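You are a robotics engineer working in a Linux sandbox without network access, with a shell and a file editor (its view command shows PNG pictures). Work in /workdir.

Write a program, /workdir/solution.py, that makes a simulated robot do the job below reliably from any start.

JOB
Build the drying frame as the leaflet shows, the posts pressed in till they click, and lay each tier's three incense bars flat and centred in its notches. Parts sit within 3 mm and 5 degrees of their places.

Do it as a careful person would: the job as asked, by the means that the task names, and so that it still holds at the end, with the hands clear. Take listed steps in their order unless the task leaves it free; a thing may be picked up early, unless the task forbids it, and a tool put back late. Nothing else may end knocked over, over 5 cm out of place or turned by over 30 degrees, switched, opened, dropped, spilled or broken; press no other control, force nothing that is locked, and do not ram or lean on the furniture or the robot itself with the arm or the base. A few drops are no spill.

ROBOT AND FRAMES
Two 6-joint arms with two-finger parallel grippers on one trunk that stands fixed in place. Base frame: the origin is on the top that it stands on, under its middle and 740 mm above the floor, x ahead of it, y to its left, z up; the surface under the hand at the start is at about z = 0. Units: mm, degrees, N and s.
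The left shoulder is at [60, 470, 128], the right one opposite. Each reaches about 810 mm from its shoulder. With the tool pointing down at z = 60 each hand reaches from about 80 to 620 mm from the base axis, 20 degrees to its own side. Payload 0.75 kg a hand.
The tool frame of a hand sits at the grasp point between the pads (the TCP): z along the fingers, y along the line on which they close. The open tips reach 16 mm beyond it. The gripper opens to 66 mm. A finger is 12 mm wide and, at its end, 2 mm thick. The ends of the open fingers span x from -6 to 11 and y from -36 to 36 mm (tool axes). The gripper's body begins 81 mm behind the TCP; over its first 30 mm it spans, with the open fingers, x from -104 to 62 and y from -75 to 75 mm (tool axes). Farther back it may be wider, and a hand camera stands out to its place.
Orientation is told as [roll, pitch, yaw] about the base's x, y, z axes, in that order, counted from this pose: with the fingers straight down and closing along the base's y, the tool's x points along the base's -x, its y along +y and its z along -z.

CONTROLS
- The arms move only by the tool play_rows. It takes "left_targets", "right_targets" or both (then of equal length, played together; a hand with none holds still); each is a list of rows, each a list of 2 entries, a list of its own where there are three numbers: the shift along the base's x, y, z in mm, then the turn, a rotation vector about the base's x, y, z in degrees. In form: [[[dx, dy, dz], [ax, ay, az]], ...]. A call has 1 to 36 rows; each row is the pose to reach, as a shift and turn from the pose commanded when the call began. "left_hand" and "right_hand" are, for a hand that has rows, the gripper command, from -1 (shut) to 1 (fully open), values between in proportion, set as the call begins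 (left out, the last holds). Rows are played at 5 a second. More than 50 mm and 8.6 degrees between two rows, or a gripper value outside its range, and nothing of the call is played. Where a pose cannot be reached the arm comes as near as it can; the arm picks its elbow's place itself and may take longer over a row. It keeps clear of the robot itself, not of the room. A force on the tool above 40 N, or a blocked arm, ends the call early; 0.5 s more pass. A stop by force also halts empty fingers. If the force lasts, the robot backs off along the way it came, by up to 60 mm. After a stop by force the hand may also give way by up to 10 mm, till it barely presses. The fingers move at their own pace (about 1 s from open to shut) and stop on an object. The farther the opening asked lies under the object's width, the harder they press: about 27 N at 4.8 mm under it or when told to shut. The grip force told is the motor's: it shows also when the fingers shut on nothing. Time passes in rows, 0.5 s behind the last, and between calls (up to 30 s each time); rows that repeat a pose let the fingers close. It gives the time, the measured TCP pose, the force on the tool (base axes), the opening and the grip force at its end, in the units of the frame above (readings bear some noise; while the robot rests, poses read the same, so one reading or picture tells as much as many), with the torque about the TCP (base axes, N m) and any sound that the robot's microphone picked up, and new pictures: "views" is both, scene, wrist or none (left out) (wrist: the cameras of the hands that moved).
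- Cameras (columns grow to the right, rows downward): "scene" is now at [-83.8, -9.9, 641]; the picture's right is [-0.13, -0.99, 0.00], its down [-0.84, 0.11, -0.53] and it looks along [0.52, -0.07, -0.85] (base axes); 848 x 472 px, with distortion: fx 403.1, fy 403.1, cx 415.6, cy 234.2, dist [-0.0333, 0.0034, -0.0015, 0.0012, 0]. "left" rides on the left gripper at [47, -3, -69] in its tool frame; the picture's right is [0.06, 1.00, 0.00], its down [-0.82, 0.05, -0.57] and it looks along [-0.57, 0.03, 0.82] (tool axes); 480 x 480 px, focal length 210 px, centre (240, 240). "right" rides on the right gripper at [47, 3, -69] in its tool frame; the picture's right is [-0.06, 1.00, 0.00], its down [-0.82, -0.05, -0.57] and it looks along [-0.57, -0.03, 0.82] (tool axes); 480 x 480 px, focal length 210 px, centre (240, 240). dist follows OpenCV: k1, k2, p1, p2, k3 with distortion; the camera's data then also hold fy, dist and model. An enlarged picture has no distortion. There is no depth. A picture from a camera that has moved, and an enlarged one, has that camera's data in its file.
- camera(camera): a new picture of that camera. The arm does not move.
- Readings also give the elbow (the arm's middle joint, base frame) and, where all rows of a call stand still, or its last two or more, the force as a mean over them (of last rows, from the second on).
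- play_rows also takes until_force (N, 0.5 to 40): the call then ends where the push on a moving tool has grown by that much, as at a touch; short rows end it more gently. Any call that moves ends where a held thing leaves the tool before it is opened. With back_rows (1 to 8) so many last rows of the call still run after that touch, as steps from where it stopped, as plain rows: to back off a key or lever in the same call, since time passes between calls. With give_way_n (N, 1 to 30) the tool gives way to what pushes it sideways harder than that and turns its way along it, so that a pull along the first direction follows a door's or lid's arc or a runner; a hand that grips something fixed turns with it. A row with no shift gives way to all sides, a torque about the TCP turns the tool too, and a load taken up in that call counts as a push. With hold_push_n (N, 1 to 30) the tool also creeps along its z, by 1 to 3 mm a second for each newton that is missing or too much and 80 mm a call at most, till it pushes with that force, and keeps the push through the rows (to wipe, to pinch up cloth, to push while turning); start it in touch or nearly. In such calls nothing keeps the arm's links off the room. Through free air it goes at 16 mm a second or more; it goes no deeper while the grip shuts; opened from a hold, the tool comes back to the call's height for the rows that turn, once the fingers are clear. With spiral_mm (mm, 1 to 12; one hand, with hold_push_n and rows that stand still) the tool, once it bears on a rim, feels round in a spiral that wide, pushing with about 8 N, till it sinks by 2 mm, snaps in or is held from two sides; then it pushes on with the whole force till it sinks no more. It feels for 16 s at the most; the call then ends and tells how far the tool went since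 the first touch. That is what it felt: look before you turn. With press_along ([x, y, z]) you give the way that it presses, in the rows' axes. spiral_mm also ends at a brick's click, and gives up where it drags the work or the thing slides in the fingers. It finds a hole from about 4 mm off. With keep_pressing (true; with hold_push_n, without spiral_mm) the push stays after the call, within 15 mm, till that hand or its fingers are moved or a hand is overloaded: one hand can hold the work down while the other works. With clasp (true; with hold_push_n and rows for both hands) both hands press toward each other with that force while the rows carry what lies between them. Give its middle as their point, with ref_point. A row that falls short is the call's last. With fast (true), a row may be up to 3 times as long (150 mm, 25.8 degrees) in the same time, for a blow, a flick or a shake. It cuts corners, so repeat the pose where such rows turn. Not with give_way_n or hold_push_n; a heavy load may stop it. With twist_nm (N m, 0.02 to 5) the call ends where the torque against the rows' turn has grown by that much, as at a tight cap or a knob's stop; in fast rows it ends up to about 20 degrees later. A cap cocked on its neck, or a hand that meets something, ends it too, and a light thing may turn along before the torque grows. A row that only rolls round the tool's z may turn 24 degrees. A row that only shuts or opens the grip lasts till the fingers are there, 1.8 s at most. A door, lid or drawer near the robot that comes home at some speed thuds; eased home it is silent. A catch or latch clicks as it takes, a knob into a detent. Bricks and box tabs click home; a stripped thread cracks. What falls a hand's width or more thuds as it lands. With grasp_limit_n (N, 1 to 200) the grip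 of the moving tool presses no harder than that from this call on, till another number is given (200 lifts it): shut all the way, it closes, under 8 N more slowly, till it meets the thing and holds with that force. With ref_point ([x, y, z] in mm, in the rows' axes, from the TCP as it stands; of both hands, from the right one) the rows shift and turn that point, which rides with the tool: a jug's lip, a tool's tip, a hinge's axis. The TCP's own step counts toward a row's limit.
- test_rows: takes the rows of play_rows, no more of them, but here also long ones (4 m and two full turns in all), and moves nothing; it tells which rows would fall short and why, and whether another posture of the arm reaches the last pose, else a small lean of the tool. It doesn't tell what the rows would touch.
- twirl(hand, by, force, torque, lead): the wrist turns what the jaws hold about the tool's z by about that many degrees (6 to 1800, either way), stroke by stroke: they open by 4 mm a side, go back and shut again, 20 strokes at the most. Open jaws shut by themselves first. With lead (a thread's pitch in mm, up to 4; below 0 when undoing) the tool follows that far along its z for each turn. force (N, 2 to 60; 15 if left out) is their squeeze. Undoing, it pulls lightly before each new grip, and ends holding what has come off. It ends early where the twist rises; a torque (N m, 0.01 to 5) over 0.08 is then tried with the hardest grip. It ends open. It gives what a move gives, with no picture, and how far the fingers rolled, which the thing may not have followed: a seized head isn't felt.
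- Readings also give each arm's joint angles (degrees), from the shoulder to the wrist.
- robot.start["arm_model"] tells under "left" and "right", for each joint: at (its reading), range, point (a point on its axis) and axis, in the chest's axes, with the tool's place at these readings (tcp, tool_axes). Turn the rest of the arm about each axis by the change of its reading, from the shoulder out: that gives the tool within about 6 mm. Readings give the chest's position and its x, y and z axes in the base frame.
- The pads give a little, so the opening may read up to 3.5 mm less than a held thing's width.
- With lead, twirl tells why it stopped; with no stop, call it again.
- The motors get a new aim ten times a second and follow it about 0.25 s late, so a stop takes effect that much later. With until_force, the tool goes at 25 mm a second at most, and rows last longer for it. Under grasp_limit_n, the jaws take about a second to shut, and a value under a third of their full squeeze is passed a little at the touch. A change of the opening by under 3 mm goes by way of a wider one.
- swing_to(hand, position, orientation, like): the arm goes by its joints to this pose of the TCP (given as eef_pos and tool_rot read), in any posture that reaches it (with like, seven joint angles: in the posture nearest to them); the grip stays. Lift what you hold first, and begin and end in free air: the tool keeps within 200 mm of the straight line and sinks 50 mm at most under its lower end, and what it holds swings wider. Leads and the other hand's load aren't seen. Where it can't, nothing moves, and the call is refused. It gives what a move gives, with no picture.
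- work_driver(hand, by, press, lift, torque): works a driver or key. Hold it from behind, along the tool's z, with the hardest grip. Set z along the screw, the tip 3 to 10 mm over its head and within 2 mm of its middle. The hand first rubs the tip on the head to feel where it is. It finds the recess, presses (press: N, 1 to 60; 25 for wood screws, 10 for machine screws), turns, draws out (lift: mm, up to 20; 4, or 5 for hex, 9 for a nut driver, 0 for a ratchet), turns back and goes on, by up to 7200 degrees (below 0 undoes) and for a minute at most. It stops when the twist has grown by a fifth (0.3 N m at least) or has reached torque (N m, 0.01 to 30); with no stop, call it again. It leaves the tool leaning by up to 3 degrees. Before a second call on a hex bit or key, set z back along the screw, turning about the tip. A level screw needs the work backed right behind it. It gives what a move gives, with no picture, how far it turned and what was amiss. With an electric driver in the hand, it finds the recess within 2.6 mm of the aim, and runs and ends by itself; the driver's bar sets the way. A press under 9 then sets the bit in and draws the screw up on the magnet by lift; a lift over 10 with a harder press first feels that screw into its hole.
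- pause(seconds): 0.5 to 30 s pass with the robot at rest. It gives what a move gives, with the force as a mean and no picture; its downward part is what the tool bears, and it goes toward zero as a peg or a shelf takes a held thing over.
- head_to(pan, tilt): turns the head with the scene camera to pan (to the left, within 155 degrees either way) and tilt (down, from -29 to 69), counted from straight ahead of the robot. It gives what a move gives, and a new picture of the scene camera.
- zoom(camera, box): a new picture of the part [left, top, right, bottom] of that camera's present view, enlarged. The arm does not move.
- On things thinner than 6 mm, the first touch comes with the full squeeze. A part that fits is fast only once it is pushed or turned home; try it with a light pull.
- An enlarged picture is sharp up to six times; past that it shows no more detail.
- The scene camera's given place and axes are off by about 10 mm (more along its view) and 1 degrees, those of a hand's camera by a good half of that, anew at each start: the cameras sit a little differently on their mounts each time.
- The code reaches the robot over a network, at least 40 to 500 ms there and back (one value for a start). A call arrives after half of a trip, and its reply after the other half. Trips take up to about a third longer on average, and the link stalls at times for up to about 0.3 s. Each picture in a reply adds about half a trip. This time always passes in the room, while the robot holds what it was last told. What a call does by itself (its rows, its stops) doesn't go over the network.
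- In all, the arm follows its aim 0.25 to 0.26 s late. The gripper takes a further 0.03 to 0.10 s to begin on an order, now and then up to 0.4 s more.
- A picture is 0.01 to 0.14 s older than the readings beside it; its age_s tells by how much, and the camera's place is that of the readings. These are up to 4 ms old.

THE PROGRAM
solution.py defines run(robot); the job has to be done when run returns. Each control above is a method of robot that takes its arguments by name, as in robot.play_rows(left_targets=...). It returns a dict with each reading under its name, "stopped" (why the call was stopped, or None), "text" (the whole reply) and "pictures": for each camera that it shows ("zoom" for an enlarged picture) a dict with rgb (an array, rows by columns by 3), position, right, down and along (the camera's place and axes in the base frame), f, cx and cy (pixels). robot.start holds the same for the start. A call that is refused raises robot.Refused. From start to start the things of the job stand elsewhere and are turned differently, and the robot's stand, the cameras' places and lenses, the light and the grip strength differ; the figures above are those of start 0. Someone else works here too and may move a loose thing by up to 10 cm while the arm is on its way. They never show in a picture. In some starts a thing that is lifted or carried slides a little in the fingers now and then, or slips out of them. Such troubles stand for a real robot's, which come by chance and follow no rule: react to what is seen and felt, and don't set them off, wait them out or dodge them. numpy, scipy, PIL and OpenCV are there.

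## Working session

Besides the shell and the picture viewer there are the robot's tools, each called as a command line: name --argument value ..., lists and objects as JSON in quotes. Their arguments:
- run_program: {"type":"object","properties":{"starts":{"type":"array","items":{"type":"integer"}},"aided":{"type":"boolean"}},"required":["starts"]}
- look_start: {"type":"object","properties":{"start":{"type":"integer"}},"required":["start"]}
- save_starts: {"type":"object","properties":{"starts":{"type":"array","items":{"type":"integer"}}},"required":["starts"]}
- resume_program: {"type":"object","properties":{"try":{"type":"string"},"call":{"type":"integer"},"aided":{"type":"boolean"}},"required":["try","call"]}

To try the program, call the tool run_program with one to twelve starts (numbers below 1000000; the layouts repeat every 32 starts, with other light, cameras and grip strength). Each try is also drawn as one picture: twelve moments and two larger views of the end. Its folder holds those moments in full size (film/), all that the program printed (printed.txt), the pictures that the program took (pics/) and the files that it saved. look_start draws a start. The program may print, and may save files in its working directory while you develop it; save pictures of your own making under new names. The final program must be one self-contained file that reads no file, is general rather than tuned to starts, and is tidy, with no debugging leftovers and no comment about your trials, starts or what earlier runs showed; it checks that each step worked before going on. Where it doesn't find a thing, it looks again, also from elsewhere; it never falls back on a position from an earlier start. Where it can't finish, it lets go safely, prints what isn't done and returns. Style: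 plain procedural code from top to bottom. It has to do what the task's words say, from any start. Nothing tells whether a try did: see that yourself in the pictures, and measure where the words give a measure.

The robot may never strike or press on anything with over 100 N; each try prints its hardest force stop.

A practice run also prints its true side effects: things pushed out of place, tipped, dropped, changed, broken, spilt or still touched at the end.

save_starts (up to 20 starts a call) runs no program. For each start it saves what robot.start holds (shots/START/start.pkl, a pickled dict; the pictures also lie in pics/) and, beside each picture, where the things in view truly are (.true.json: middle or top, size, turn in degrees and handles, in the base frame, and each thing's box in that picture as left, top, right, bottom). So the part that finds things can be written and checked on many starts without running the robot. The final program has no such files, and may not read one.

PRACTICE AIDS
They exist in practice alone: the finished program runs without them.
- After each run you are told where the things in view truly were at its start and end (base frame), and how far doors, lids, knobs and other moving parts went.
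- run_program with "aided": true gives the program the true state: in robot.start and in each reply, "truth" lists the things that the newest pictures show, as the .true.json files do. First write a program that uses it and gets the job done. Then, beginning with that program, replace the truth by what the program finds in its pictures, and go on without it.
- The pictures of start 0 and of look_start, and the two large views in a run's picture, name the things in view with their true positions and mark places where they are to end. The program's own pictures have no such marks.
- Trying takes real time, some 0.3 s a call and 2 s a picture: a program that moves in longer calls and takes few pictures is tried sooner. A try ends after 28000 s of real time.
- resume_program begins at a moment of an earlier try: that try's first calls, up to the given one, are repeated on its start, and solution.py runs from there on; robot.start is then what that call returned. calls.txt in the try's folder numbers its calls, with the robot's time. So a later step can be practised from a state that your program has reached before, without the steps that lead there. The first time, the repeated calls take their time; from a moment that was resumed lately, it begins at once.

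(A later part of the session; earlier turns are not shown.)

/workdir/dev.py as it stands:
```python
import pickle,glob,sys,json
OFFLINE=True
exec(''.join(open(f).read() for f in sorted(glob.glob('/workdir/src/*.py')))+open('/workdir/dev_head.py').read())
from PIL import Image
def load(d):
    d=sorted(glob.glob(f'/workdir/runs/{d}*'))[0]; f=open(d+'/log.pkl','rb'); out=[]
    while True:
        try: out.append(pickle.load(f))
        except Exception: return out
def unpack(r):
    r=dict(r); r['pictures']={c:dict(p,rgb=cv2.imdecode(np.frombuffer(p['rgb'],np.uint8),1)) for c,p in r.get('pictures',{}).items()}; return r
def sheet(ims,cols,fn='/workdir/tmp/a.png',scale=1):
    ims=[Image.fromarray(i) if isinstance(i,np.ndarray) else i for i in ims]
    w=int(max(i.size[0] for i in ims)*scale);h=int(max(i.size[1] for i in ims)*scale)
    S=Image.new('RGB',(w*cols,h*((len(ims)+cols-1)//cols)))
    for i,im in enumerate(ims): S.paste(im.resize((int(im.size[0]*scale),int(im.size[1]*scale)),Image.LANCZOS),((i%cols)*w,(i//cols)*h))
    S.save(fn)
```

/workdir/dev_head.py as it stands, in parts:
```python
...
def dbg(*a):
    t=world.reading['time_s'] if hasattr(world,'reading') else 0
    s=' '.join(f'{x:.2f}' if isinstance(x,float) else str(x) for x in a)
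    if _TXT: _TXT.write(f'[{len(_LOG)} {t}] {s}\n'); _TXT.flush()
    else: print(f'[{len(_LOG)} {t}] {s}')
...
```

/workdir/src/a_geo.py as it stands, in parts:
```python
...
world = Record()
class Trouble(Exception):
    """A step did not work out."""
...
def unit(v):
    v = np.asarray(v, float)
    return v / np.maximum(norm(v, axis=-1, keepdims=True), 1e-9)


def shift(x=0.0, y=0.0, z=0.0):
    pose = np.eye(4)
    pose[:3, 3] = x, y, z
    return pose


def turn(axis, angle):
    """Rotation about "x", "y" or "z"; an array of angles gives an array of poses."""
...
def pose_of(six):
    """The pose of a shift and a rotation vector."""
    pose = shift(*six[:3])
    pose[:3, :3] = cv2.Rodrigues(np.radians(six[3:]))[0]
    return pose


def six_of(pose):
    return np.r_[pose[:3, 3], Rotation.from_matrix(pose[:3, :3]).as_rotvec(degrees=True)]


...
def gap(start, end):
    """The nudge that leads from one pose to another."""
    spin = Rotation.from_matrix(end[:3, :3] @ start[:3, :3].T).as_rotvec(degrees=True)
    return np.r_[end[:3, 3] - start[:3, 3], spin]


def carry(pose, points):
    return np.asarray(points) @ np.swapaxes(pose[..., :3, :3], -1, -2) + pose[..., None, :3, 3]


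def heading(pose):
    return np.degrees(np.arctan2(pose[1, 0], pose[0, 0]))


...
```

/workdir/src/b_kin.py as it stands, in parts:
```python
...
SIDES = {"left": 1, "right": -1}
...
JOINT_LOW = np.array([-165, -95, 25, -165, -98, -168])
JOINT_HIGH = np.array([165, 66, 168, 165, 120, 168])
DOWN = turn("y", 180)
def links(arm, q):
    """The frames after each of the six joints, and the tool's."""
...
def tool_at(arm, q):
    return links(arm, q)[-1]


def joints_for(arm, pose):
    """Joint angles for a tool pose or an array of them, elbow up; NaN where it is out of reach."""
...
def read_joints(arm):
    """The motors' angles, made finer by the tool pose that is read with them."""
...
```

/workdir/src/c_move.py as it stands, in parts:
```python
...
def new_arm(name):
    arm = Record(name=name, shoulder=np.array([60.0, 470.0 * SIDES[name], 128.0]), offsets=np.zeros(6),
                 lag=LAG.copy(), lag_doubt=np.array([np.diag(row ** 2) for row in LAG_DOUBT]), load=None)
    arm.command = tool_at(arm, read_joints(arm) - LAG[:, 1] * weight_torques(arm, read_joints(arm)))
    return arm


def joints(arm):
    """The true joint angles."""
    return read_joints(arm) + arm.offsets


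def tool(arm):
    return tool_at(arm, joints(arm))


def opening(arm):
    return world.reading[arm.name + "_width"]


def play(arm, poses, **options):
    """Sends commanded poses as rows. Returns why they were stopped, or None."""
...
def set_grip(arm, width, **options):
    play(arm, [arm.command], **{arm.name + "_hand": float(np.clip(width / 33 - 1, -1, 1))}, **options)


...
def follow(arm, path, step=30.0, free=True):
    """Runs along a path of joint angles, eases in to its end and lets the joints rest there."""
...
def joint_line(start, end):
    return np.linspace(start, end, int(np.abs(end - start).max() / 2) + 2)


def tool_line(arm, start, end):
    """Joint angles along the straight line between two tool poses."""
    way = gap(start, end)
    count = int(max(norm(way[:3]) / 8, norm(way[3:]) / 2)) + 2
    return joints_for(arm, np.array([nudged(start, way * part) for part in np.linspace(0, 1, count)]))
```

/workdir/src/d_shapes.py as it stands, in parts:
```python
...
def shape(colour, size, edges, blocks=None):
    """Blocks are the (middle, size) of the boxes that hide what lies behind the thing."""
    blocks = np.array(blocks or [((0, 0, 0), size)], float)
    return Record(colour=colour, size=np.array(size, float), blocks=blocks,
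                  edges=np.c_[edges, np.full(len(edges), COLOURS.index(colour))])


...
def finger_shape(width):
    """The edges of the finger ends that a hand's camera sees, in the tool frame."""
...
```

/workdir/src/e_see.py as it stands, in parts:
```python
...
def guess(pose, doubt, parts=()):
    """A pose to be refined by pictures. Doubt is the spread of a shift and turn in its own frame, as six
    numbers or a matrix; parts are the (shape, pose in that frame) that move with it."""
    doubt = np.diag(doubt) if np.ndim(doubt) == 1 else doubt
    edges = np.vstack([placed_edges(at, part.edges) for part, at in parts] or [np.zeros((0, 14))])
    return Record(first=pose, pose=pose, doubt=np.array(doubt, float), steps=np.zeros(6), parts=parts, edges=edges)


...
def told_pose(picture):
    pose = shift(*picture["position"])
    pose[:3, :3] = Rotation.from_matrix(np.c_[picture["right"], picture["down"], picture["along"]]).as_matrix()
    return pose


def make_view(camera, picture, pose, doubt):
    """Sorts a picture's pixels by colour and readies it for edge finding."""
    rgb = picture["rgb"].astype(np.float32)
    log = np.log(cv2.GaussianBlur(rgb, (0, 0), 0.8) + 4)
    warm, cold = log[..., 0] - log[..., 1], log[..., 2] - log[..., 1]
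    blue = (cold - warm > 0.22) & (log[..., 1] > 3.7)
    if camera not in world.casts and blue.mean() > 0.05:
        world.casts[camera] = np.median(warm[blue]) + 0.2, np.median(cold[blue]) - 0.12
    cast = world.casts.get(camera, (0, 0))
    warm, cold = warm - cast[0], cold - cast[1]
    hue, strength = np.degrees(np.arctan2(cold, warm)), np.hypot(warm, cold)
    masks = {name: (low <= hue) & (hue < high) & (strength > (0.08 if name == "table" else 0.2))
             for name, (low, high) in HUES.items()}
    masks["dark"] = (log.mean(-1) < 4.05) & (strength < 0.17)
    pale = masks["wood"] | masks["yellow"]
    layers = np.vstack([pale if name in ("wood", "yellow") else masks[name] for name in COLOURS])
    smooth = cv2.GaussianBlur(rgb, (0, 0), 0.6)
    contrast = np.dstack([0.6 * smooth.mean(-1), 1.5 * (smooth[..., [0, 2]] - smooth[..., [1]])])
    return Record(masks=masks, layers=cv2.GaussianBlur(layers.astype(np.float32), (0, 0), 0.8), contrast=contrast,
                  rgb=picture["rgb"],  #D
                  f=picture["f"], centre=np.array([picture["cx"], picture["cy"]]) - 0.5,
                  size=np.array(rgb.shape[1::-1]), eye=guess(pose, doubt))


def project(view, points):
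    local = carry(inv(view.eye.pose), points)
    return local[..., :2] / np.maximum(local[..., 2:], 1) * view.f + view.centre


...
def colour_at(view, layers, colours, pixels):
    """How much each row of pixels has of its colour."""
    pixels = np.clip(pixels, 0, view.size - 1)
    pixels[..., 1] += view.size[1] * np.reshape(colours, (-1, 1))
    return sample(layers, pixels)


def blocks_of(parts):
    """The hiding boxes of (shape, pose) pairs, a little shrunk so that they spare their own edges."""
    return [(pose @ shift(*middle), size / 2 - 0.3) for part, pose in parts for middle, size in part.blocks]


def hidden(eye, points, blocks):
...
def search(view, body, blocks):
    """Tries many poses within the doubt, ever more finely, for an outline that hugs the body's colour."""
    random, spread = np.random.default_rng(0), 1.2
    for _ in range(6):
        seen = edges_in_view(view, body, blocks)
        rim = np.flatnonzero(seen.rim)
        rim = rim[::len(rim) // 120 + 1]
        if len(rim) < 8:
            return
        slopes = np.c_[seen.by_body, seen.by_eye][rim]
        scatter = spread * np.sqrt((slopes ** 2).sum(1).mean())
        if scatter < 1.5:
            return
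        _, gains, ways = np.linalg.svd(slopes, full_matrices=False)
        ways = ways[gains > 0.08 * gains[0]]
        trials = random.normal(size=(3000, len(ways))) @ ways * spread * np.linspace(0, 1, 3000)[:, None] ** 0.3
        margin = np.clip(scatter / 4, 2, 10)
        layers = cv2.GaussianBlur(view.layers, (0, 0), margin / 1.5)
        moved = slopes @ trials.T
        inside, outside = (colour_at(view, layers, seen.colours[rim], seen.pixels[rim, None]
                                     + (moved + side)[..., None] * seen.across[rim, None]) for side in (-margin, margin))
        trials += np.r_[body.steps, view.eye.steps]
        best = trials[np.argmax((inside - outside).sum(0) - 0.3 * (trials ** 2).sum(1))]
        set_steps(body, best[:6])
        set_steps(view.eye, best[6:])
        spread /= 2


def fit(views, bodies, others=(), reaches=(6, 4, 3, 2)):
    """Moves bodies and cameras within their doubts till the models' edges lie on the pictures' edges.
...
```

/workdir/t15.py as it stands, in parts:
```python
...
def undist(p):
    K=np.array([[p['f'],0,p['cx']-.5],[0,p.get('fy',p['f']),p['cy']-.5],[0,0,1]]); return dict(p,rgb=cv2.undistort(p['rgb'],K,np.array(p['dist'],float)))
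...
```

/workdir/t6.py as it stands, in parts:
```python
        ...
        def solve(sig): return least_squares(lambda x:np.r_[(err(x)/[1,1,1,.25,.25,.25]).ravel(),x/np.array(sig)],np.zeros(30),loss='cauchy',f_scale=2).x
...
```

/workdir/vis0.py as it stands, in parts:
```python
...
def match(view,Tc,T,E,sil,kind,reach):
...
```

View /workdir/tmp/a.png

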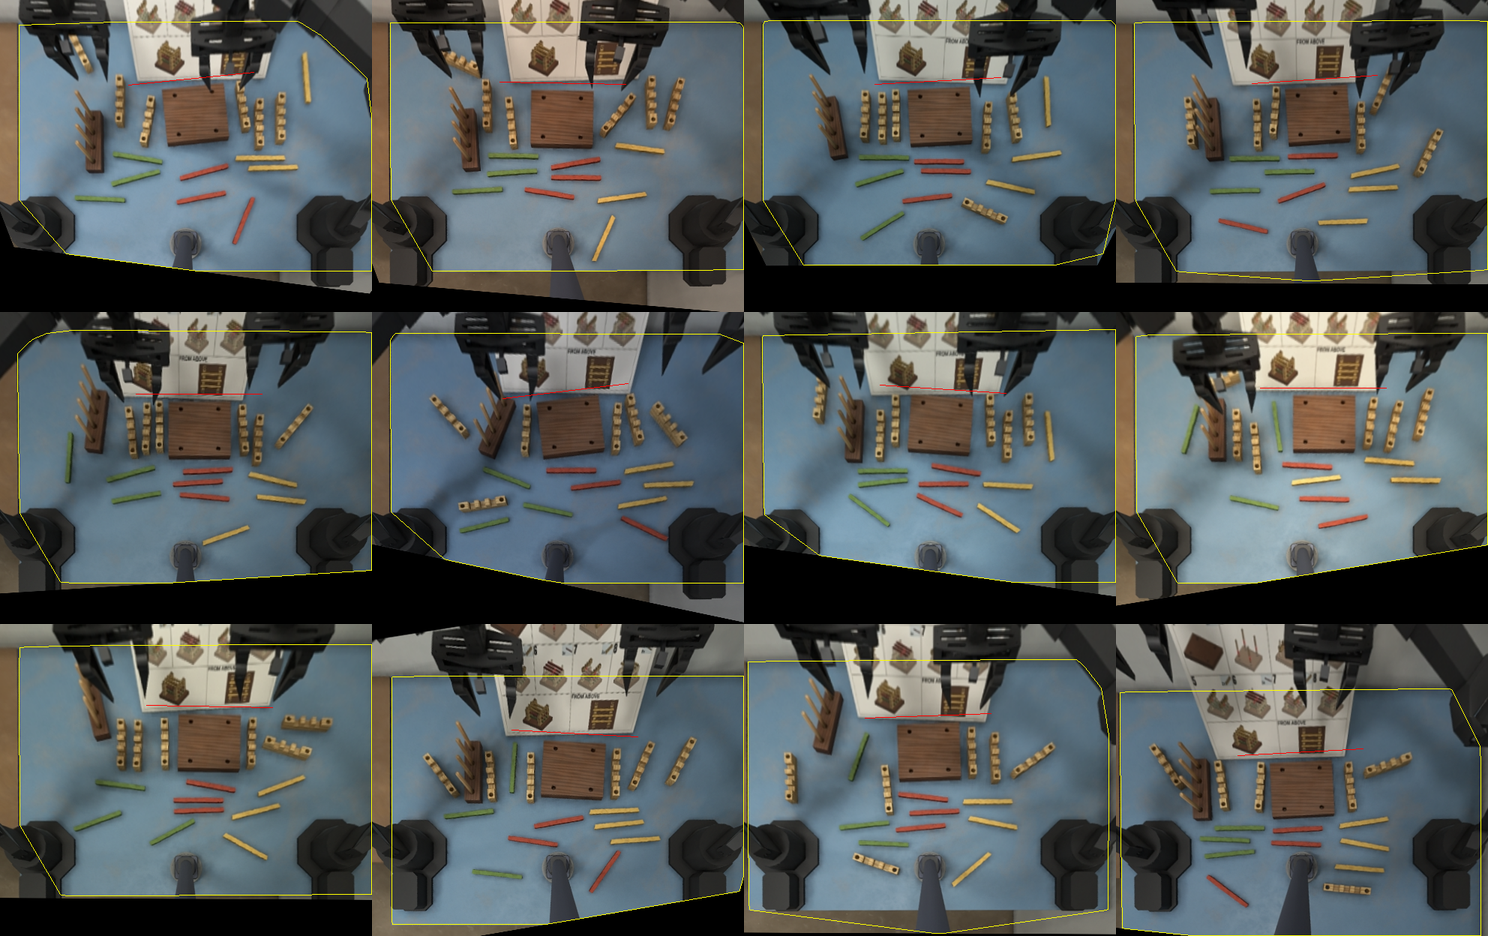

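```bash
cd /workdir; python3 - <<'E'
s=open('src/e_see.py').read()
s=s.replace("""        trials = random.normal(size=(3000, len(ways))) @ ways * spread * np.linspace(0, 1, 3000)[:, None] ** 0.3
        margin = np.clip(scatter / 4, 2, 10)
        layers = cv2.GaussianBlur(view.layers, (0, 0), margin / 1.5)
        moved = slopes @ trials.T
        inside, outside = (colour_at(view, layers, seen.colours[rim], seen.pixels[rim, None]
                                     + (moved + side)[..., None] * seen.across[rim, None]) for side in (-margin, margin))
""","""        sizes = spread * np.linspace(0, 1, min(500 * len(ways), 2500)) ** 0.3
        trials = random.normal(size=(len(sizes), len(ways))) @ ways * sizes[:, None]
        margin = 2 if scatter < 12 else 4 if scatter < 24 else 8
        if margin not in view.blurred:
            view.blurred[margin] = cv2.blur(cv2.blur(view.layers, (margin + 1,) * 2), (margin + 1,) * 2)
        moved = seen.pixels[rim, None] + (slopes @ trials.T)[..., None] * seen.across[rim, None]
        inside, outside = (colour_at(view, view.blurred[margin], seen.colours[rim], moved + side * seen.across[rim, None])
                           for side in (-margin, margin))
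""")
s=s.replace("size=np.array(rgb.shape[1::-1]), eye=guess(pose, doubt))","size=np.array(rgb.shape[1::-1]), blurred={}, eye=guess(pose, doubt))")
s=s.replace("""    pixels = np.clip(pixels, 0, view.size - 1)
""","""    pixels = pixels.astype(np.float32)
    pixels[..., 1] = pixels[..., 1].clip(0, view.size[1] - 1)
""")
s+='''def scene_view(around=None, doubt=(0, 0, 0, 0, 0, 0)):
    """A new picture of the scene camera: all of it, or enlarged around some points."""
    box = [0, 0, *world.scene.size]
    if around is not None:
        pixels = project(world.scene, around)
        half = np.max((np.ptp(pixels, axis=0) / 2 + 12) / world.scene.size).clip(0.09, 0.5) * world.scene.size
        middle = np.clip((pixels.min(0) + pixels.max(0)) / 2, half, world.scene.size - half)
        box = np.r_[middle - half, middle + half]
    picture = world.robot.zoom(camera="scene", box=[int(side) for side in box])["pictures"]["zoom"]
    return make_view("scene", picture, told_pose(picture) @ world.scene_error, doubt)


def aim_head(pan, tilt):
    world.reading = world.robot.head_to(pan=pan, tilt=tilt)
    picture = world.reading["pictures"]["scene"]
    world.scene = make_view("scene", picture, told_pose(picture) @ world.scene_error, np.zeros(6))


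def hand_view(arm):
    """A new picture of the hand's camera, with the arm's readings at that time."""
    play(arm, [arm.command], views="wrist")
    return make_view(arm.name, world.reading["pictures"][arm.name], tool(arm) @ arm.mount, np.zeros(6))


'''
open('src/e_see.py','w').write(s)
E
cat > src/f_find.py <<'E'
# ---------------------------------------------------------------- finding the things

NEEDED = {"base": 1, "holder": 1, "post": 4, "rail": 6, "green": 3, "red": 3, "yellow": 3}
HOLDER_SEATS = [shift(x, 0, 51) @ turn("y", -90) for x in (-69.75, -23.25, 23.25, 69.75)]
CELL = 3.5
PLAN = np.stack(np.meshgrid(np.arange(-190, 820, CELL), np.arange(-680, 680, CELL), indexing="ij"), -1)


def things_of(kind):
    return [thing for thing in world.things if thing.kind == kind]


def parts_of(things):
    return [(SHAPES[thing.kind], thing.pose) for thing in things]


def without(things, *left_out):
    return [thing for thing in things if not any(thing is other for other in left_out)]


def corners_of(part, pose):
    return carry(pose, CORNERS * part.size / 2)


def level_doubt(pose, slide, spin, rise=0.0, tilt=0.0):
    """A doubt given along the table's axes, turned into the frame of the pose."""
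    return np.kron(np.eye(2), pose[:3, :3].T) * [slide, slide, rise, tilt, tilt, spin]


def levelled(view, found, model):
    """The pose found, slid along the line of sight to the height of the model pose and given its tilt."""
    eye = view.eye.pose[:3, 3]
    ray = found[:3, 3] - eye
    pose = turn("z", gap(model, found)[5]) @ model
    pose[:3, 3] = eye + ray * (model[2, 3] - eye[2]) / ray[2]
    return pose


def from_above(view, mask, height, outside=0.0):
    """A mask of the picture as it lies on the plan of the table, at that height."""
    pixels = project(view, np.dstack([PLAN, np.full(PLAN.shape[:2], height)])).astype(np.float32)
    return cv2.remap(mask.astype(np.float32), pixels, None, cv2.INTER_LINEAR, borderValue=outside)


def covered_by(view, parts):
    mask = np.zeros(view.size[::-1], np.uint8)
    for part, pose in parts:
        corners = corners_of(part, pose)
        if ((corners - view.eye.pose[:3, 3]) @ view.eye.pose[:3, 2]).min() > 5:
            cv2.fillConvexPoly(mask, cv2.convexHull(project(view, corners).round().astype(np.int32)), 1)
    return cv2.dilate(mask, np.ones((3, 3))) > 0


def filled(view, part, pose, others):
    """How much of the part's length has its colour in the picture, and how much of that length is in sight."""
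    spine = carry(pose, np.outer(np.linspace(-0.46, 0.46, 24), [part.size[0], 0, 0]))
    pixels = project(view, spine)[None]
    free = ((pixels[0] > 0) & (pixels[0] < view.size - 1)).all(1)
    free &= ~hidden(view.eye.pose[:3, 3], spine + [0, 0, part.size[2] / 2], blocks_of(parts_of(others)))
    free &= colour_at(view, view.layers, COLOURS.index("dark"), pixels)[0] < 0.5
    own = colour_at(view, view.layers, COLOURS.index(part.colour), pixels)[0] > 0.4
    return own[free].sum() / max(free.sum(), 1), free.mean()


def likely_places(view, part, roll, count):
    """The poses on the table where the most unexplained colour lies in the shape of the part."""
    length, width, height = np.abs(turn("x", roll)[:3, :3] @ part.size)
    known = covered_by(view, parts_of(world.things))
    own = from_above(view, view.masks[part.colour] & ~known, height / 2) * world.table
    unseen = from_above(view, view.masks["dark"] | known, height / 2, outside=1) * world.table
    reach = int(np.hypot(length + height + 20, width + height + 20) / 2 / CELL) + 1
    cells = np.stack(np.meshgrid(*[np.arange(-reach, reach + 1) * CELL] * 2, indexing="ij"), -1)
    angles, scores = np.arange(0, 180, 5), []
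    for angle in angles:
        beyond = (np.abs(cells @ turn("z", angle)[:2, :2]) - [length / 2, width / 2]).max(-1)
        inside, around = beyond < 0, (beyond > height / 2) & (beyond < height / 2 + 10)
        scores.append(cv2.filter2D(own + 0.3 * unseen, -1, inside / inside.sum())
                      - cv2.filter2D(own, -1, around / around.sum()))
    best, angle = np.max(scores, 0), angles[np.argmax(scores, 0)]
    places = []
    while len(places) < count and best.max() > 0.42:
        cell = np.unravel_index(np.argmax(best), best.shape)
        places.append(shift(*PLAN[cell], height / 2) @ turn("z", angle[cell]) @ turn("x", roll))
        best[(np.abs((PLAN - PLAN[cell]) @ turn("z", angle[cell])[:2, :2]) < [0.8 * length, width]).all(-1)] = 0
    return places


def test_place(view, kind, pose, doubt, others):
    """Fits a thing near a pose. Its score is high only if both its edges and its colour are there."""
    body = guess(pose, doubt, [(SHAPES[kind], np.eye(4))])
    fit([view], [body], parts_of(others))
    colour, body.in_sight = filled(view, SHAPES[kind], body.pose, others)
    body.score = body.match[0] * colour ** 2
    return body


def overlaps(kind, pose):
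    """Whether a thing in this pose would lie within a known one."""
    spine = carry(pose, np.outer(np.linspace(-0.45, 0.45, 25), [SHAPES[kind].size[0], 0, 0]))
    return any((np.abs(carry(inv(thing.pose), spine)) < SHAPES[thing.kind].size / 2).all(1).mean() > 0.25
               for thing in world.things)


def add_thing(kind, pose):
    world.things.append(Record(kind=kind, pose=pose, slot=None))


def find_missing(view, kinds):
    """Adds the things of these kinds that the view shows and that are not known yet."""
    for kind in kinds:
        if kind == "post":
            for pose in [holder.pose @ seat for holder in things_of("holder") for seat in HOLDER_SEATS]:
                if len(things_of(kind)) < NEEDED[kind] and not overlaps(kind, pose):
                    body = test_place(view, kind, pose, level_doubt(pose, 2, 0, 0.5, 1), world.things)
                    dbg("seat", body.pose[:3, 3], body.match, body.score, body.in_sight)  #D
                    if body.score > 0.3:
                        add_thing(kind, body.pose)
        missing = NEEDED[kind] - len(things_of(kind))
        for pose in likely_places(view, SHAPES[kind], 0, missing + 3) if missing else []:
            if len(things_of(kind)) < NEEDED[kind] and not overlaps(kind, pose):
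                body = test_place(view, kind, pose, level_doubt(pose, 5, 3, 8, 0.5), world.things)
                dbg("place", kind, body.pose[:3, 3], heading(body.pose), body.match, body.score, body.in_sight)  #D
                if body.score > 0.5:
                    add_thing(kind, levelled(view, body.pose, pose))


def find_table(view):
    """Measures the blue table top; the walls stand at its far and right edges."""
    blue = PLAN[cv2.morphologyEx(from_above(view, view.masks["table"], 0), cv2.MORPH_OPEN, np.ones((9, 9))) > 0.5]
    if len(blue) < 5000:
        raise Trouble("the table is not in sight")
    (_, right), (far, left) = np.percentile(blue, [0.3, 99.7], axis=0)
    world.far, world.right = far, min(right, -590)
    world.table = ((PLAN > [-180, world.right]) & (PLAN < [far, left])).all(-1).astype(np.float32)


def find_leaflet(view):
    """The foot of the leaflet, which leans against the far wall behind the base: x and both ends in y."""
    x, y = world.base.pose[:2, 3]
    paper = from_above(view, ~np.any(list(view.masks.values()), 0), 0)
    paper = cv2.morphologyEx(paper, cv2.MORPH_OPEN, np.ones((3, 3))) > 0.5
    cells = PLAN[paper & (PLAN[..., 0] > x + 95) & (PLAN[..., 0] < world.far - 100) & (np.abs(PLAN[..., 1] - y) < 330)]
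    if len(cells) < 300:
        return world.far - 205, y - 270, y + 270
    foot = np.percentile(cells[:, 0], 1)
    low, high = np.percentile(cells[cells[:, 0] < foot + 45, 1], [1, 99])
    return foot - 3, min(low - 8, high - 420), max(high + 8, low + 420)


E
cat > src/g_plan.py <<'E'
# ---------------------------------------------------------------- keeping clear of things

FAR_ENOUGH, TRAVEL_ROOM, WORK_ROOM = 30.0, 20.0, 3.0
# Slices of a finger: x range, thickness, z range.
FINGER = [(-4, 10, 4, 10, 16), (-8, 11, 7.5, 2, 10), (-13, 14, 13, -10, 2), (-22, 20, 18, -30, -10),
          (-32, 28, 24, -55, -30), (-32, 28, 26, -81, -55)]
# Boxes of the arm: the frame they ride on and two opposite corners.
ARM_BOXES = [(1, (-35, -38, 130), (75, 38, 325)), (2, (-30, -30, 0), (30, 30, 285)),
             (6, (-116, -24, -140), (-28, 24, -81)), (6, (-28, -76, -111), (28, 76, -81)),
             (6, (28, -13, -111), (63, 13, -68)), (6, (-38, -38, -228), (38, 38, -111))]


def box(low, high, pose=np.eye(4)):
    low, high = np.array(low, float), np.array(high, float)
    return pose @ shift(*(low + high) / 2), np.abs(high - low) / 2


def arm_boxes(arm, path, width, load=None):
    """The arm's boxes all along a path; load is a held (shape, pose in the tool frame)."""
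    frames = links(arm, np.atleast_2d(path))
    boxes = [(frame, *box(low, high)) for frame, low, high in ARM_BOXES]
    boxes += [(6, *box((x0, side * width / 2, z0), (x1, side * (width / 2 + thick), z1)))
              for side in (-1, 1) for x0, x1, thick, z0, z1 in FINGER]
    if load:
        boxes.append((6, load[1], load[0].size / 2))
    return np.stack([frames[frame] @ pose for frame, pose, _ in boxes], 1), np.array([half for *_, half in boxes])


def obstacles(arm, *left_out):
    """All the boxes that this arm has to keep clear of."""
    foot, low, high = world.leaflet
    boxes = [box((-400, -900, -50), (900, 900, -1.5)), box((world.far, -900, 0), (1200, 900, 900)),
             box((-400, -1000, 0), (900, world.right, 900)),
             box((0, low, 0), (80, high, 320), shift(foot) @ turn("y", 29)),
             box((-36, -36, 0), (36, 36, 800)), box((-52, -52, 0), (52, 52, 20))]
    for each in world.arms:
        x, y, z = each.shoulder
        boxes += [box((x - 92, y - 92, 0), (x + 92, y + 92, 25)), box((x - 58, y - 58, 0), (x + 58, y + 58, z + 35))]
        if each is not arm:
            poses, halves = arm_boxes(each, each.rest, 66)
            boxes += zip(poses[0], halves)
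    boxes += [(pose, part.size / 2) for part, pose in parts_of(without(world.things, *left_out))]
    return np.array([pose for pose, _ in boxes]), np.array([half for _, half in boxes])


def separation(pose_a, half_a, pose_b, half_b):
    """For pairs of boxes: the widest gap between them along any of their separating axes."""
    a, b = np.swapaxes(pose_a[:, :3, :3], 1, 2), np.swapaxes(pose_b[:, :3, :3], 1, 2)
    axes = unit(np.concatenate([a, b, np.cross(a[:, :, None], b[:, None]).reshape(-1, 9, 3) + 1e-6], 1))
    spans = np.abs(axes @ pose_a[:, :3, :3]) @ half_a[..., None] + np.abs(axes @ pose_b[:, :3, :3]) @ half_b[..., None]
    return (np.abs(axes @ (pose_b[:, :3, 3:] - pose_a[:, :3, 3:])) - spans).max((1, 2))


def room_along(arm, path, width, around, load=None):
    """The room that the arm has at each point of a path; below zero where it cannot be."""
    path = np.atleast_2d(path)
    possible = ((path > JOINT_LOW) & (path < JOINT_HIGH)).all(1)
    possible[1:] &= np.abs(np.diff(path, axis=0)).max(1) < 25
    poses, halves = arm_boxes(arm, np.nan_to_num(path), width, load)
    room = np.where(possible & (links(arm, path)[2][:, 1, 3] > world.right + 55), FAR_ENOUGH, -1.0)
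    spans, other_spans = ((np.abs(p[..., :3, :3]) @ h[..., None])[..., 0] for p, h in ((poses, halves), around))
    apart = np.abs(poses[:, :, None, :3, 3] - around[0][:, :3, 3]) - spans[:, :, None] - other_spans
    point, own, other = np.nonzero(apart.max(-1) < FAR_ENOUGH)
    gaps = separation(poses[point, own], halves[own], around[0][other], around[1][other])
    np.minimum.at(room, point, gaps + TRAVEL_ROOM * ((own < 2) & (other == 2)))
    point, link, own = np.array(np.meshgrid(range(len(path)), [0, 1], [2, 3, len(halves) - 1])).reshape(3, -1)
    np.minimum.at(room, point, 3 * separation(poses[point, link], halves[link], poses[point, own], halves[own]))
    return room


def way_out(arm, pose, width, around, load=None):
    """The shortest straight path from a tool pose into the open, or None."""
    here = joints_for(arm, pose)
    least = min(WORK_ROOM, room_along(arm, here, width, around, load)[0] - 0.3)
    home, up = unit((arm.shoulder - pose[:3, 3]) * [1, 1, 0]), np.array([0, 0, 1.0])
    paths = []
    for way in unit([up, -pose[:3, 2], up + 0.5 * home, up + 1.5 * home, 0.3 * up + home]):
        path = tool_line(arm, pose, shift(*200 * way) @ pose)
        room = room_along(arm, path, width, around, load)
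        ends = np.flatnonzero((room > TRAVEL_ROOM + 2) & (np.minimum.accumulate(room) > max(least, 0)))
        if len(ends):
            paths.append(path[:ends[0] + 1])
            if ends[0] < 5:
                break
    return min(paths, key=len) if paths else None


def way_between(arm, start, end, width, around, load=None):
    """A path through the open between two joint positions: direct, or else by way of one or two others."""
    def free(one, other):
        return room_along(arm, joint_line(one, other), width, around, load).min() >= least

    least = min(TRAVEL_ROOM, room_along(arm, [start], width, around, load)[0] - 1)
    if free(start, end):
        return joint_line(start, end)
    random = np.random.default_rng(0)
    vias = start + (end - start) * random.uniform(0, 1, (600, 1))
    vias += (random.normal(size=(600, 6)) * [20, 20, 25, 25, 30, 40] - [0, 15, 0, 0, 0, 0]) * random.uniform(0.2, 1.5, (600, 1))
    vias = [via for via in vias if room_along(arm, via, width, around, load)[0] >= FAR_ENOUGH]
    weights = np.array([2, 2, 1.5, 1, 1, 0.7])
    vias.sort(key=lambda via: norm((via - start) * weights) + norm((via - end) * weights))
    firsts, lasts = [], []
    for via in vias:
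        firsts += [via] if free(start, via) else []
        lasts += [via] if free(via, end) else []
        for first, last in [(a, b) for a in firsts for b in lasts if a is via or b is via][::-1][:12]:
            if free(first, last):
                return np.vstack([joint_line(start, first), joint_line(first, last), joint_line(last, end)])
    raise Trouble("there is no free way for the arm")


def load_of(arm):
    return (SHAPES[arm.load.kind], arm.in_hand) if arm.load else None


def run_path(arm, path, step=30.0):
    """Follows a path that should be free, and makes sure that the arm has got to its end."""
    stopped = follow(arm, path, step)
    if stopped:
        raise Trouble(f"the {arm.name} arm was stopped: {stopped}")
    if norm(gap(tool(arm), tool_at(arm, path[-1]))[:3]) > 15:
        raise Trouble(f"the {arm.name} arm fell short")


def go_to(arm, pose):
    """Takes the tool out into the open, across, and in to the pose."""
    width, around, load = opening(arm), obstacles(arm), load_of(arm)
    leave, enter = (way_out(arm, end, width, around, load) for end in (tool(arm), pose))
    if leave is None:
        leave = tool_line(arm, tool(arm), shift(z=40) @ tool(arm))
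        leave = np.vstack([joints(arm), leave[~np.isnan(leave).any(1)]])
    if enter is None:
        raise Trouble("there is no free way to that place")
    across = way_between(arm, leave[-1], enter[-1], width, around, load)
    arm.parked = False
    if len(leave) > 3:
        run_path(arm, leave, 14)
    if len(enter) > 3:
        run_path(arm, np.vstack([leave[-4:][len(leave) > 3 and 3:], across]))
        run_path(arm, enter[::-1], 14)
    else:
        run_path(arm, np.vstack([leave[-4:][len(leave) > 3 and 3:], across, enter[::-1]]))


def park(*arms):
    for arm in arms:
        if not arm.parked:
            go_to(arm, tool_at(arm, arm.rest))
            arm.parked = True


def settle(arm, pose, point=(0, 0, 0), within=0.8, tries=4):
    """Brings the tool to a nearby pose, till a point that it carries is that close to its goal."""
    for _ in range(tries):
        if norm(carry(tool(arm), [point]) - carry(pose, [point])) < within and norm(gap(tool(arm), pose)[3:]) < 0.5:
            return
        path = tool_line(arm, tool(arm), pose)
        if np.isnan(path).any():
            raise Trouble("the place is out of reach")
        run_path(arm, path, 12)


E
cat > src/h_cal.py <<'E'
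# ---------------------------------------------------------------- calibration

# The unknowns: for each arm six joint offsets and six of its camera's mount, then x, y and turn of the base.
CALIBRATION_DOUBT = np.array(2 * [2, 1.5, 1.5, 3, 2, 2.5, 4, 4, 4, 0.4, 0.4, 0.4] + [25, 25, 2.5])


def built_mount(arm):
    side = -SIDES[arm.name]
    return shift(47, 2.8 * side, -67.8) @ turn("z", 3.45 * side) @ turn("y", -35.1) @ turn("z", 90)


def calibrated(values, arm, base):
    """The joint offsets, camera mount and base pose that these values stand for."""
    own = values[:12] if arm is world.arms[0] else values[12:24]
    return own[:6], built_mount(arm) @ pose_of(own[6:]), base @ pose_of([*values[24:26], 0, 0, 0, values[26]])


def expected_eye(values, shot, base):
    """Where the camera of a shot should be, seen from the tool or from the base."""
    offsets, mount, base = calibrated(values, shot.arm, base)
    return mount if shot.joints is None else inv(base) @ tool_at(shot.arm, shot.joints + offsets) @ mount


def eye_slopes(values, shot, base):
    eye = expected_eye(values, shot, base)
    return eye, np.array([six_of(inv(eye) @ expected_eye(values + 0.01 * step, shot, base)) / 0.01
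                          for step in np.eye(len(values))]).T


def measure_eye(shot, values, spread, base):
    """Finds the camera's pose in a shot, starting from what is known so far."""
    eye, slopes = eye_slopes(values, shot, base)
    doubt = np.linalg.cholesky(1.5 * slopes @ spread @ slopes.T + np.diag([2, 2, 2, 0.3, 0.3, 0.3]) ** 2)
    shot.view.eye = guess(eye, doubt)
    body = guess(np.eye(4), np.zeros(6), [(shot.part, np.eye(4))])
    certainty = fit([shot.view], [body])[6:, 6:] - 0.999 * np.eye(6)
    play_in_joints = [0.3, 0.3, 0.3, 0.05, 0.05, 0.05] if shot.joints is None else [0.7, 0.7, 0.7, 0.12, 0.12, 0.12]
    shot.weight = inv(2 * doubt @ inv(certainty) @ doubt.T + np.diag(play_in_joints) ** 2)
    shot.eye, shot.good = shot.view.eye.pose, body.match[0] > 0.6 and body.shown[0] > 25
    dbg("eye", shot.arm.name, shot.joints is None, six_of(inv(eye) @ shot.eye), body.match, body.shown)  #D
    shot.body = body  #D


def solve_calibration(values, shots, base):
    for _ in range(2):
        certainty = np.diag(CALIBRATION_DOUBT ** -2)
        pull = -certainty @ values
        for shot in [shot for shot in shots if shot.good]:
            eye, slopes = eye_slopes(values, shot, base)
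            miss = six_of(inv(eye) @ shot.eye)
            weight = shot.weight / (1 + (len(shots) > 6) * (miss @ shot.weight @ miss) / 40)
            certainty += slopes.T @ weight @ slopes
            pull += slopes.T @ weight @ miss
        values = values + np.linalg.solve(certainty, pull)
    return values, inv(certainty)


def viewpoints(arm, count):
    """Tool poses from which the hand's camera sees the base, as different in their joints as can be."""
    random, around, choices = np.random.default_rng(1), obstacles(arm), []
    inward = -45 * SIDES[arm.name]
    for _ in range(400):
        pose = (turn("z", inward + random.uniform(-70, 70)) @ turn("y", -random.uniform(0, 50))
                @ turn("z", random.choice([0, 180, 180]) + random.uniform(-50, 50)) @ DOWN)
        sight = (pose @ arm.mount)[:3, :3] @ unit([0, -0.35, 1])
        pose[:3, 3] = world.base.pose[:3, 3] - random.uniform(230, 300) * sight - pose[:3, :3] @ arm.mount[:3, 3]
        q = joints_for(arm, pose)
        if sight[2] < -0.7 and q[2] > 35 and q[4] > 25 and abs(q[5]) < 150 and pose[2, 3] > 150:
            wobbles = [joints_for(arm, shift(*25 * way) @ pose) for way in ([0, 0, -1] * np.ones(3), np.eye(3)[0])]
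            if min(room_along(arm, each, 66, around)[0] for each in [q] + wobbles) >= FAR_ENOUGH:
                choices.append(q)
    chosen = choices[:1]
    while 0 < len(chosen) < min(count, len(choices)):
        chosen.append(max(choices, key=lambda q: min(norm((q - other) * [2, 2, 1, 1, 1, 0.6]) for other in chosen)))
    return [tool_at(arm, q) for q in sorted(chosen, key=lambda q: q[5] * SIDES[arm.name])]


def calibrate_arms():
    """Shows each hand's camera the base from many sides and solves for the true joints, mounts and base."""
    base, shots = world.base.pose, []
    values, spread = np.zeros(27), np.diag(CALIBRATION_DOUBT ** 2)
    for arm in world.arms:
        for number, pose in enumerate(viewpoints(arm, 7)):
            go_to(arm, pose)
            set_grip(arm, (66, 30)[number % 2])
            view = hand_view(arm)
            for q, part in ((None, finger_shape(opening(arm))), (read_joints(arm), SHAPES["base"])):
                shots.append(Record(arm=arm, view=view, joints=q, part=part))
                measure_eye(shots[-1], values, spread, base)
            values, spread = solve_calibration(values, shots, base)
            arm.offsets, arm.mount, _ = calibrated(values, arm, base)
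        park(arm)
    for shot in shots:
        measure_eye(shot, values, spread, base)
    values, spread = solve_calibration(values, shots, base)
    for arm in world.arms:
        arm.offsets, arm.mount, world.base.pose = calibrated(values, arm, base)
        if sum(shot.good for shot in shots if shot.arm is arm and shot.joints is not None) < 4:
            raise Trouble(f"the {arm.name} camera does not find the base")
    dbg("calibration", values, np.sqrt(np.diag(spread)), "base", world.base.pose[:3, 3], heading(world.base.pose))  #D
    world.shots = shots  #D


def calibrate_scene(doubt):
    """Finds the scene camera's true pose from an enlarged picture of the base."""
    view = scene_view(corners_of(SHAPES["base"], world.base.pose) + CORNERS * [30, 30, 0], doubt)
    body = test_place(view, "base", world.base.pose, np.zeros(6), without(world.things, world.base))
    dbg("scene camera", six_of(inv(view.eye.first) @ view.eye.pose), body.match)  #D
    if body.match[0] < 0.6:
        raise Trouble("the base is not where it was")
    correction = inv(view.eye.first) @ view.eye.pose
    world.scene_error = world.scene_error @ correction
    world.scene.eye = guess(world.scene.eye.pose @ correction, np.zeros(6))


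E
cat > src/z_run.py <<'E'
# ---------------------------------------------------------------- the job

def wake_up(robot):
    world.robot, world.reading = robot, robot.start
    world.things, world.casts, world.scene_error = [], {}, np.eye(4)
    world.arms = [new_arm(name) for name in SIDES]
    for arm in world.arms:
        arm.mount, arm.parked = built_mount(arm), True
        arm.rest = joints_for(arm, shift(265, 385 * SIDES[arm.name], 275) @ DOWN)
        make_view(arm.name, robot.start["pictures"][arm.name], np.eye(4), np.zeros(6))
        run_path(arm, joint_line(joints(arm), arm.rest))
    aim_head(0, 64)


def get_bearings():
    view = scene_view()
    find_table(view)
    find_missing(view, NEEDED)
    world.base = things_of("base")[0]
    world.base.pose = shift(*world.base.pose[:3, 3]) @ turn("z", (heading(world.base.pose) + 90) % 180 - 90)
    world.leaflet = find_leaflet(view)
    dbg("room", world.far, world.right, world.leaflet)  #D
    calibrate_arms()
    world.things = [world.base]
    calibrate_scene([12, 12, 15, 1.2, 1.2, 1.2])
    view = scene_view()
    find_table(view)
    world.leaflet = find_leaflet(view)
    dbg("room", world.far, world.right, world.leaflet)  #D
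    find_missing(view, NEEDED)


def run(robot):
    wake_up(robot)
    get_bearings()
    dbg([(t.kind, t.pose[:2, 3].round().tolist(), round(heading(t.pose))) for t in world.things])  #D
E
cat > t17.py <<'E'
exec(open('t15.py').read().split("KN=")[0])
for s in map(int,sys.argv[1:]):
    st=pickle.load(open(f'shots/{s}/start.pkl','rb')); p=undist(st['pictures']['scene']); world.casts={}; world.things=[]; world.reading=st
    v=make_view('scene',p,told_pose(p),np.zeros(6)); t0=time.time(); find_table(v)
    f=io.StringIO()
    with contextlib.redirect_stdout(f): find_missing(v,NEEDED)
    print(s,{k:len(things_of(k)) for k in NEEDED if len(things_of(k))!=NEEDED[k]},round(time.time()-t0,1))
    if len(sys.argv)<3: print(f.getvalue())
    if not things_of('base'): continue
    world.base=things_of('base')[0]; world.leaflet=find_leaflet(v); print(world.far,world.right,np.array(world.leaflet),world.base.pose[:2,3])
    world.arms=[new_arm(n) for n in SIDES]
    for arm in world.arms: arm.mount=built_mount(arm); arm.rest = joints_for(arm, shift(265, 385 * SIDES[arm.name], 275) @ DOWN)
    for arm in world.arms:
        t0=time.time(); V=viewpoints(arm,7); O=obstacles(arm); q=arm.rest; n=[]
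        for T in V+[tool_at(arm,arm.rest)]:
            q2=joints_for(arm,T); n.append(len(way_between(arm,q,q2,66,O))); q=q2
        print(arm.name,room_along(arm,arm.rest,66,O),n,time.time()-t0)
        if len(sys.argv)<3: print(joints_for(arm,np.array(V)))
E
python3 t17.py 1; python3 t17.py 4 13 19
```

```text
1 {} 16.5
[0 0.0] place base [425.44 -56.34  18.68] 9.21 [0.98] 0.98 1.00
[0 0.0] place holder [444.24 254.07  15.21] 1.58 [0.85] 0.78 0.96
[0 0.0] seat [376.77 254.16  62.99] [0.88] 0.88 0.92
[0 0.0] seat [423.85 255.48  63.02] [0.93] 0.93 0.92
[0 0.0] seat [470.22 256.07  63.  ] [0.83] 0.61 0.88
[0 0.0] seat [516.73 257.26  63.  ] [0.] 0.00 0.21
[0 0.0] place post [-82.85 352.3    6.8 ] 89.09 [0.45] 0.45 1.00
[0 0.0] place post [473.26 133.96   8.45] -0.01 [0.68] 0.68 1.00
[0 0.0] place rail [ 406.2  -306.17   17.46] 173.02 [0.97] 0.97 1.00
[0 0.0] place rail [428.15 191.31  12.01] 176.51 [0.93] 0.93 1.00
[0 0.0] place rail [443.01  93.1   12.77] 175.83 [0.9] 0.90 1.00
[0 0.0] place rail [-91.15 121.53  14.4 ] 89.21 [0.4] 0.40 1.00
[0 0.0] place rail [-89.04 275.    14.2 ] 89.18 [0.47] 0.47 1.00
[0 0.0] place rail [ 443.98 -255.24    9.97] -1.89 [0.95] 0.95 1.00
[0 0.0] place rail [ 383.05 -209.12   18.02] -3.58 [0.94] 0.94 1.00
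[0 0.0] place rail [ 646.61 -213.27   15.79] 169.03 [0.82] 0.60 0.58
[0 0.0] place green [312.17 210.56   2.02] 80.00 [0.86] 0.86 1.00
[0 0.0] place green [140.01 100.26   5.03] 109.63 [0.72] 0.72 1.00
[0 0.0] place green [260.85 208.11   0.92] 92.64 [0.98] 0.98 1.00
[0 0.0] place red [272.31  18.19   5.07] 79.81 [1.] 1.00 1.00
[0 0.0] place red [  97.43 -165.56    0.81] 44.72 [0.99] 0.99 1.00
[0 0.0] place red [222.16 -30.73   3.92] 85.40 [0.88] 0.88 1.00
[0 0.0] place yellow [ 200.15 -304.08    6.49] 100.22 [0.76] 0.76 1.00
[0 0.0] place yellow [ 522.25 -420.89    3.3 ] 33.30 [0.85] 0.85 1.00
[0 0.0] place yellow [ 262.84 -356.93    8.08] 91.54 [0.71] 0.71 1.00

762.0 -666.0 [ 552.5 -341.5  262.5] [430.95 -56.84]
left [30.] [51, 30, 27, 58, 30, 22, 30, 82] 1.8142502307891846
[[ -51.86   34.81   49.42   -8.12   74.58 -122.02]
 [ -32.04   27.14   72.34  -45.71   68.98  -65.26]
 [ -59.51   11.13   91.19    5.26   45.61  -54.04]
 [ -42.82   38.47   43.24  -16.82   85.31   58.7 ]
 [ -72.33   18.7    83.31   39.65   57.55   65.62]
 [ -78.64   46.31   42.55   45.89   86.67   85.83]
 [ -54.26   12.34   97.01    2.73   29.25  139.27]]
right [30.] [63, 39, 33, 41, 29, 37, 43, 83] 3.875849723815918
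[[  50.12   30.77   48.9    -0.68   88.9   145.16]
 [  30.86   -8.69  124.57   54.02   30.21  118.42]
 [  20.82   21.15   81.99   44.93   76.65   55.67]
 [  52.36   -5.68  112.54  -11.78   42.24  -23.03]
 [  72.09   31.93   58.06  -37.63   91.98  -70.42]
 [  25.2    31.69   64.13   32.46   82.32 -133.43]
 [  72.64   -0.36  112.59  -50.98   45.92 -140.54]]
4 {'yellow': 2} 19.5
688.5 -634.5 [ 496.5 -271.5  171.5] [377.21 -33.37]
left [30.] [34, 33, 25, 62, 31, 38, 25, 83] 1.2249197959899902
right [30.] [63, 37, 36, 53, 30, 38, 29, 81] 2.18654465675354
13 {'yellow': 1} 12.7
758.5 -652.0 [ 559.5  -261.    252.28] [450.97 -78.85]
left [30.] [63, 22, 28, 33, 32, 32, 19, 87] 1.1080262660980225
right [30.] [65, 42, 32, 43, 26, 37, 43, 85] 3.10286808013916
19 {} 17.9
590.5 -590 [ 363.5 -149.   301. ] [250.66   2.49]
left [30.] [43, 41, 32, 77, 40, 30, 44, 77] 3.4754221439361572
right [30.] [53, 25, 34, 44, 25, 48, 41, 87] 3.5708048343658447
```

```bash
cd /workdir; cat > t18.py <<'E'
exec(open('t15.py').read().split("KN=")[0])
for s in range(20):
    st=pickle.load(open(f'shots/{s}/start.pkl','rb')); p=undist(st['pictures']['scene']); world.casts={}; world.things=[]
    tr=json.load(open(glob.glob(f'shots/{s}/pics/*scene*.true.json')[0])); tr=tr if isinstance(tr,list) else tr['things']
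    v=make_view('scene',p,told_pose(p),[12,12,15,1.2,1.2,1.2])
    b=[t for t in tr if 'base' in t['name']][0]; B=shift(*b['centre'])@turn('z',b['yaw']+90)
    body=test_place(v,'base',B,np.zeros(6),[])
    blue = PLAN[cv2.morphologyEx(from_above(v, v.masks["table"], 0), cv2.MORPH_OPEN, np.ones((9, 9))) > 0.5]
    print(s,np.percentile(blue,[.1,99.9],axis=0).ravel(),end=' | ')
print()
for s in (0,3,7):
    L=pickle.load(open(f'runs/006_start{s}/log.pkl','rb'))
    for e in L:
        if e[2]['right_elbow'][1]<-520 or e[2]['stopped']: print(s,e[0],e[2]['right_elbow'],e[2]['right_joint angles'],e[2]['stopped'],e[2]['right_force'])
E
python3 t18.py; python3 -m cProfile -s tottime t17.py 1 | grep -A12 'tottime'
```

```text
0 [ -85.  -645.   741.   555.5] | 1 [ -85.  -645.   744.5  555.5] | 2 [ -85.  -641.5  741.   555.5] | 3 [ -85.  -641.5  744.5  555.5] | 4 [ -64.  -645.   744.5  555.5] | 5 [ -85.  -645.   744.5  555.5] | 6 [ -99.  -645.   744.5  555.5] | 7 [-130.5 -641.5  688.5  552. ] | 8 [ -85.  -645.   748.   555.5] | 9 [ -85.  -645.   744.5  555.5] | 10 [ -85.  -645.   744.5  555.5] | 11 [ -81.5 -648.5  751.5  555.5] | 12 [ -85. -645.  748.  552.] | 13 [ -85. -645.  741.  552.] | 14 [ -85. -645.  748.  552.] | 15 [-134.  -585.5  688.5  608. ] | 16 [-183.  -645.   646.5  552. ] | 17 [-134.  -596.   699.   604.5] | 18 [-134.  -648.5  748.   552. ] | 19 [-190.  -596.   597.5  604.5] | 
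0 calright [6.4, -573.2, 411.8] [62.7, -33.9, 0.0, 123.0, -14.9, 54.6, 22.8] stopped in row 7 (right hand): the arm was blocked (upper arm on something outside); the commanded pose is now the measured one [-0.7, -0.2, -0.6]
3 calright [15.3, -566.1, 413.1] [64.2, -31.8, 0.0, 123.8, -16.9, 55.1, 22.8] stopped in row 7 (right hand): the arm was blocked (upper arm on something outside); the commanded pose is now the measured one [0.3, -1.6, -1.0]
7 calright [28.5, -577.1, 415.7] [73.7, -32.0, 0.0, 124.2, -21.9, 59.1, 36.7] stopped in row 6 (right hand): the arm was blocked (upper arm on something outside); the commanded pose is now the measured one [1.2, 0.7, 0.8]
   ncalls  tottime  percall  cumtime  percall filename:lineno(function)
      504   10.457    0.021   10.457    0.021 {filter2D}
      844    1.976    0.002    1.976    0.002 {remap}
    25779    0.843    0.000    0.843    0.000 {method 'reduce' of 'numpy.ufunc' objects}
        7    0.611    0.087   12.364    1.766 <string>:648(likely_places)
      170    0.407    0.002    0.407    0.002 {method 'argmax' of 'numpy.ndarray' objects}
      189    0.376    0.002    0.621    0.003 <string>:428(hidden)
       25    0.362    0.014    1.524    0.061 <string>:482(search)
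    15909    0.295    0.000    0.565    0.000 <string>:34(turn)
    15412    0.270    0.000    0.427    0.000 <string>:745(box)
      850    0.236    0.000    2.266    0.003 <string>:786(room_along)
    50603    0.234    0.000    0.320    0.000 _twodim_base_impl.py:176(eye)
     7574    0.200    0.000    0.200    0.000 {method 'astype' of 'numpy.ndarray' objects}
```

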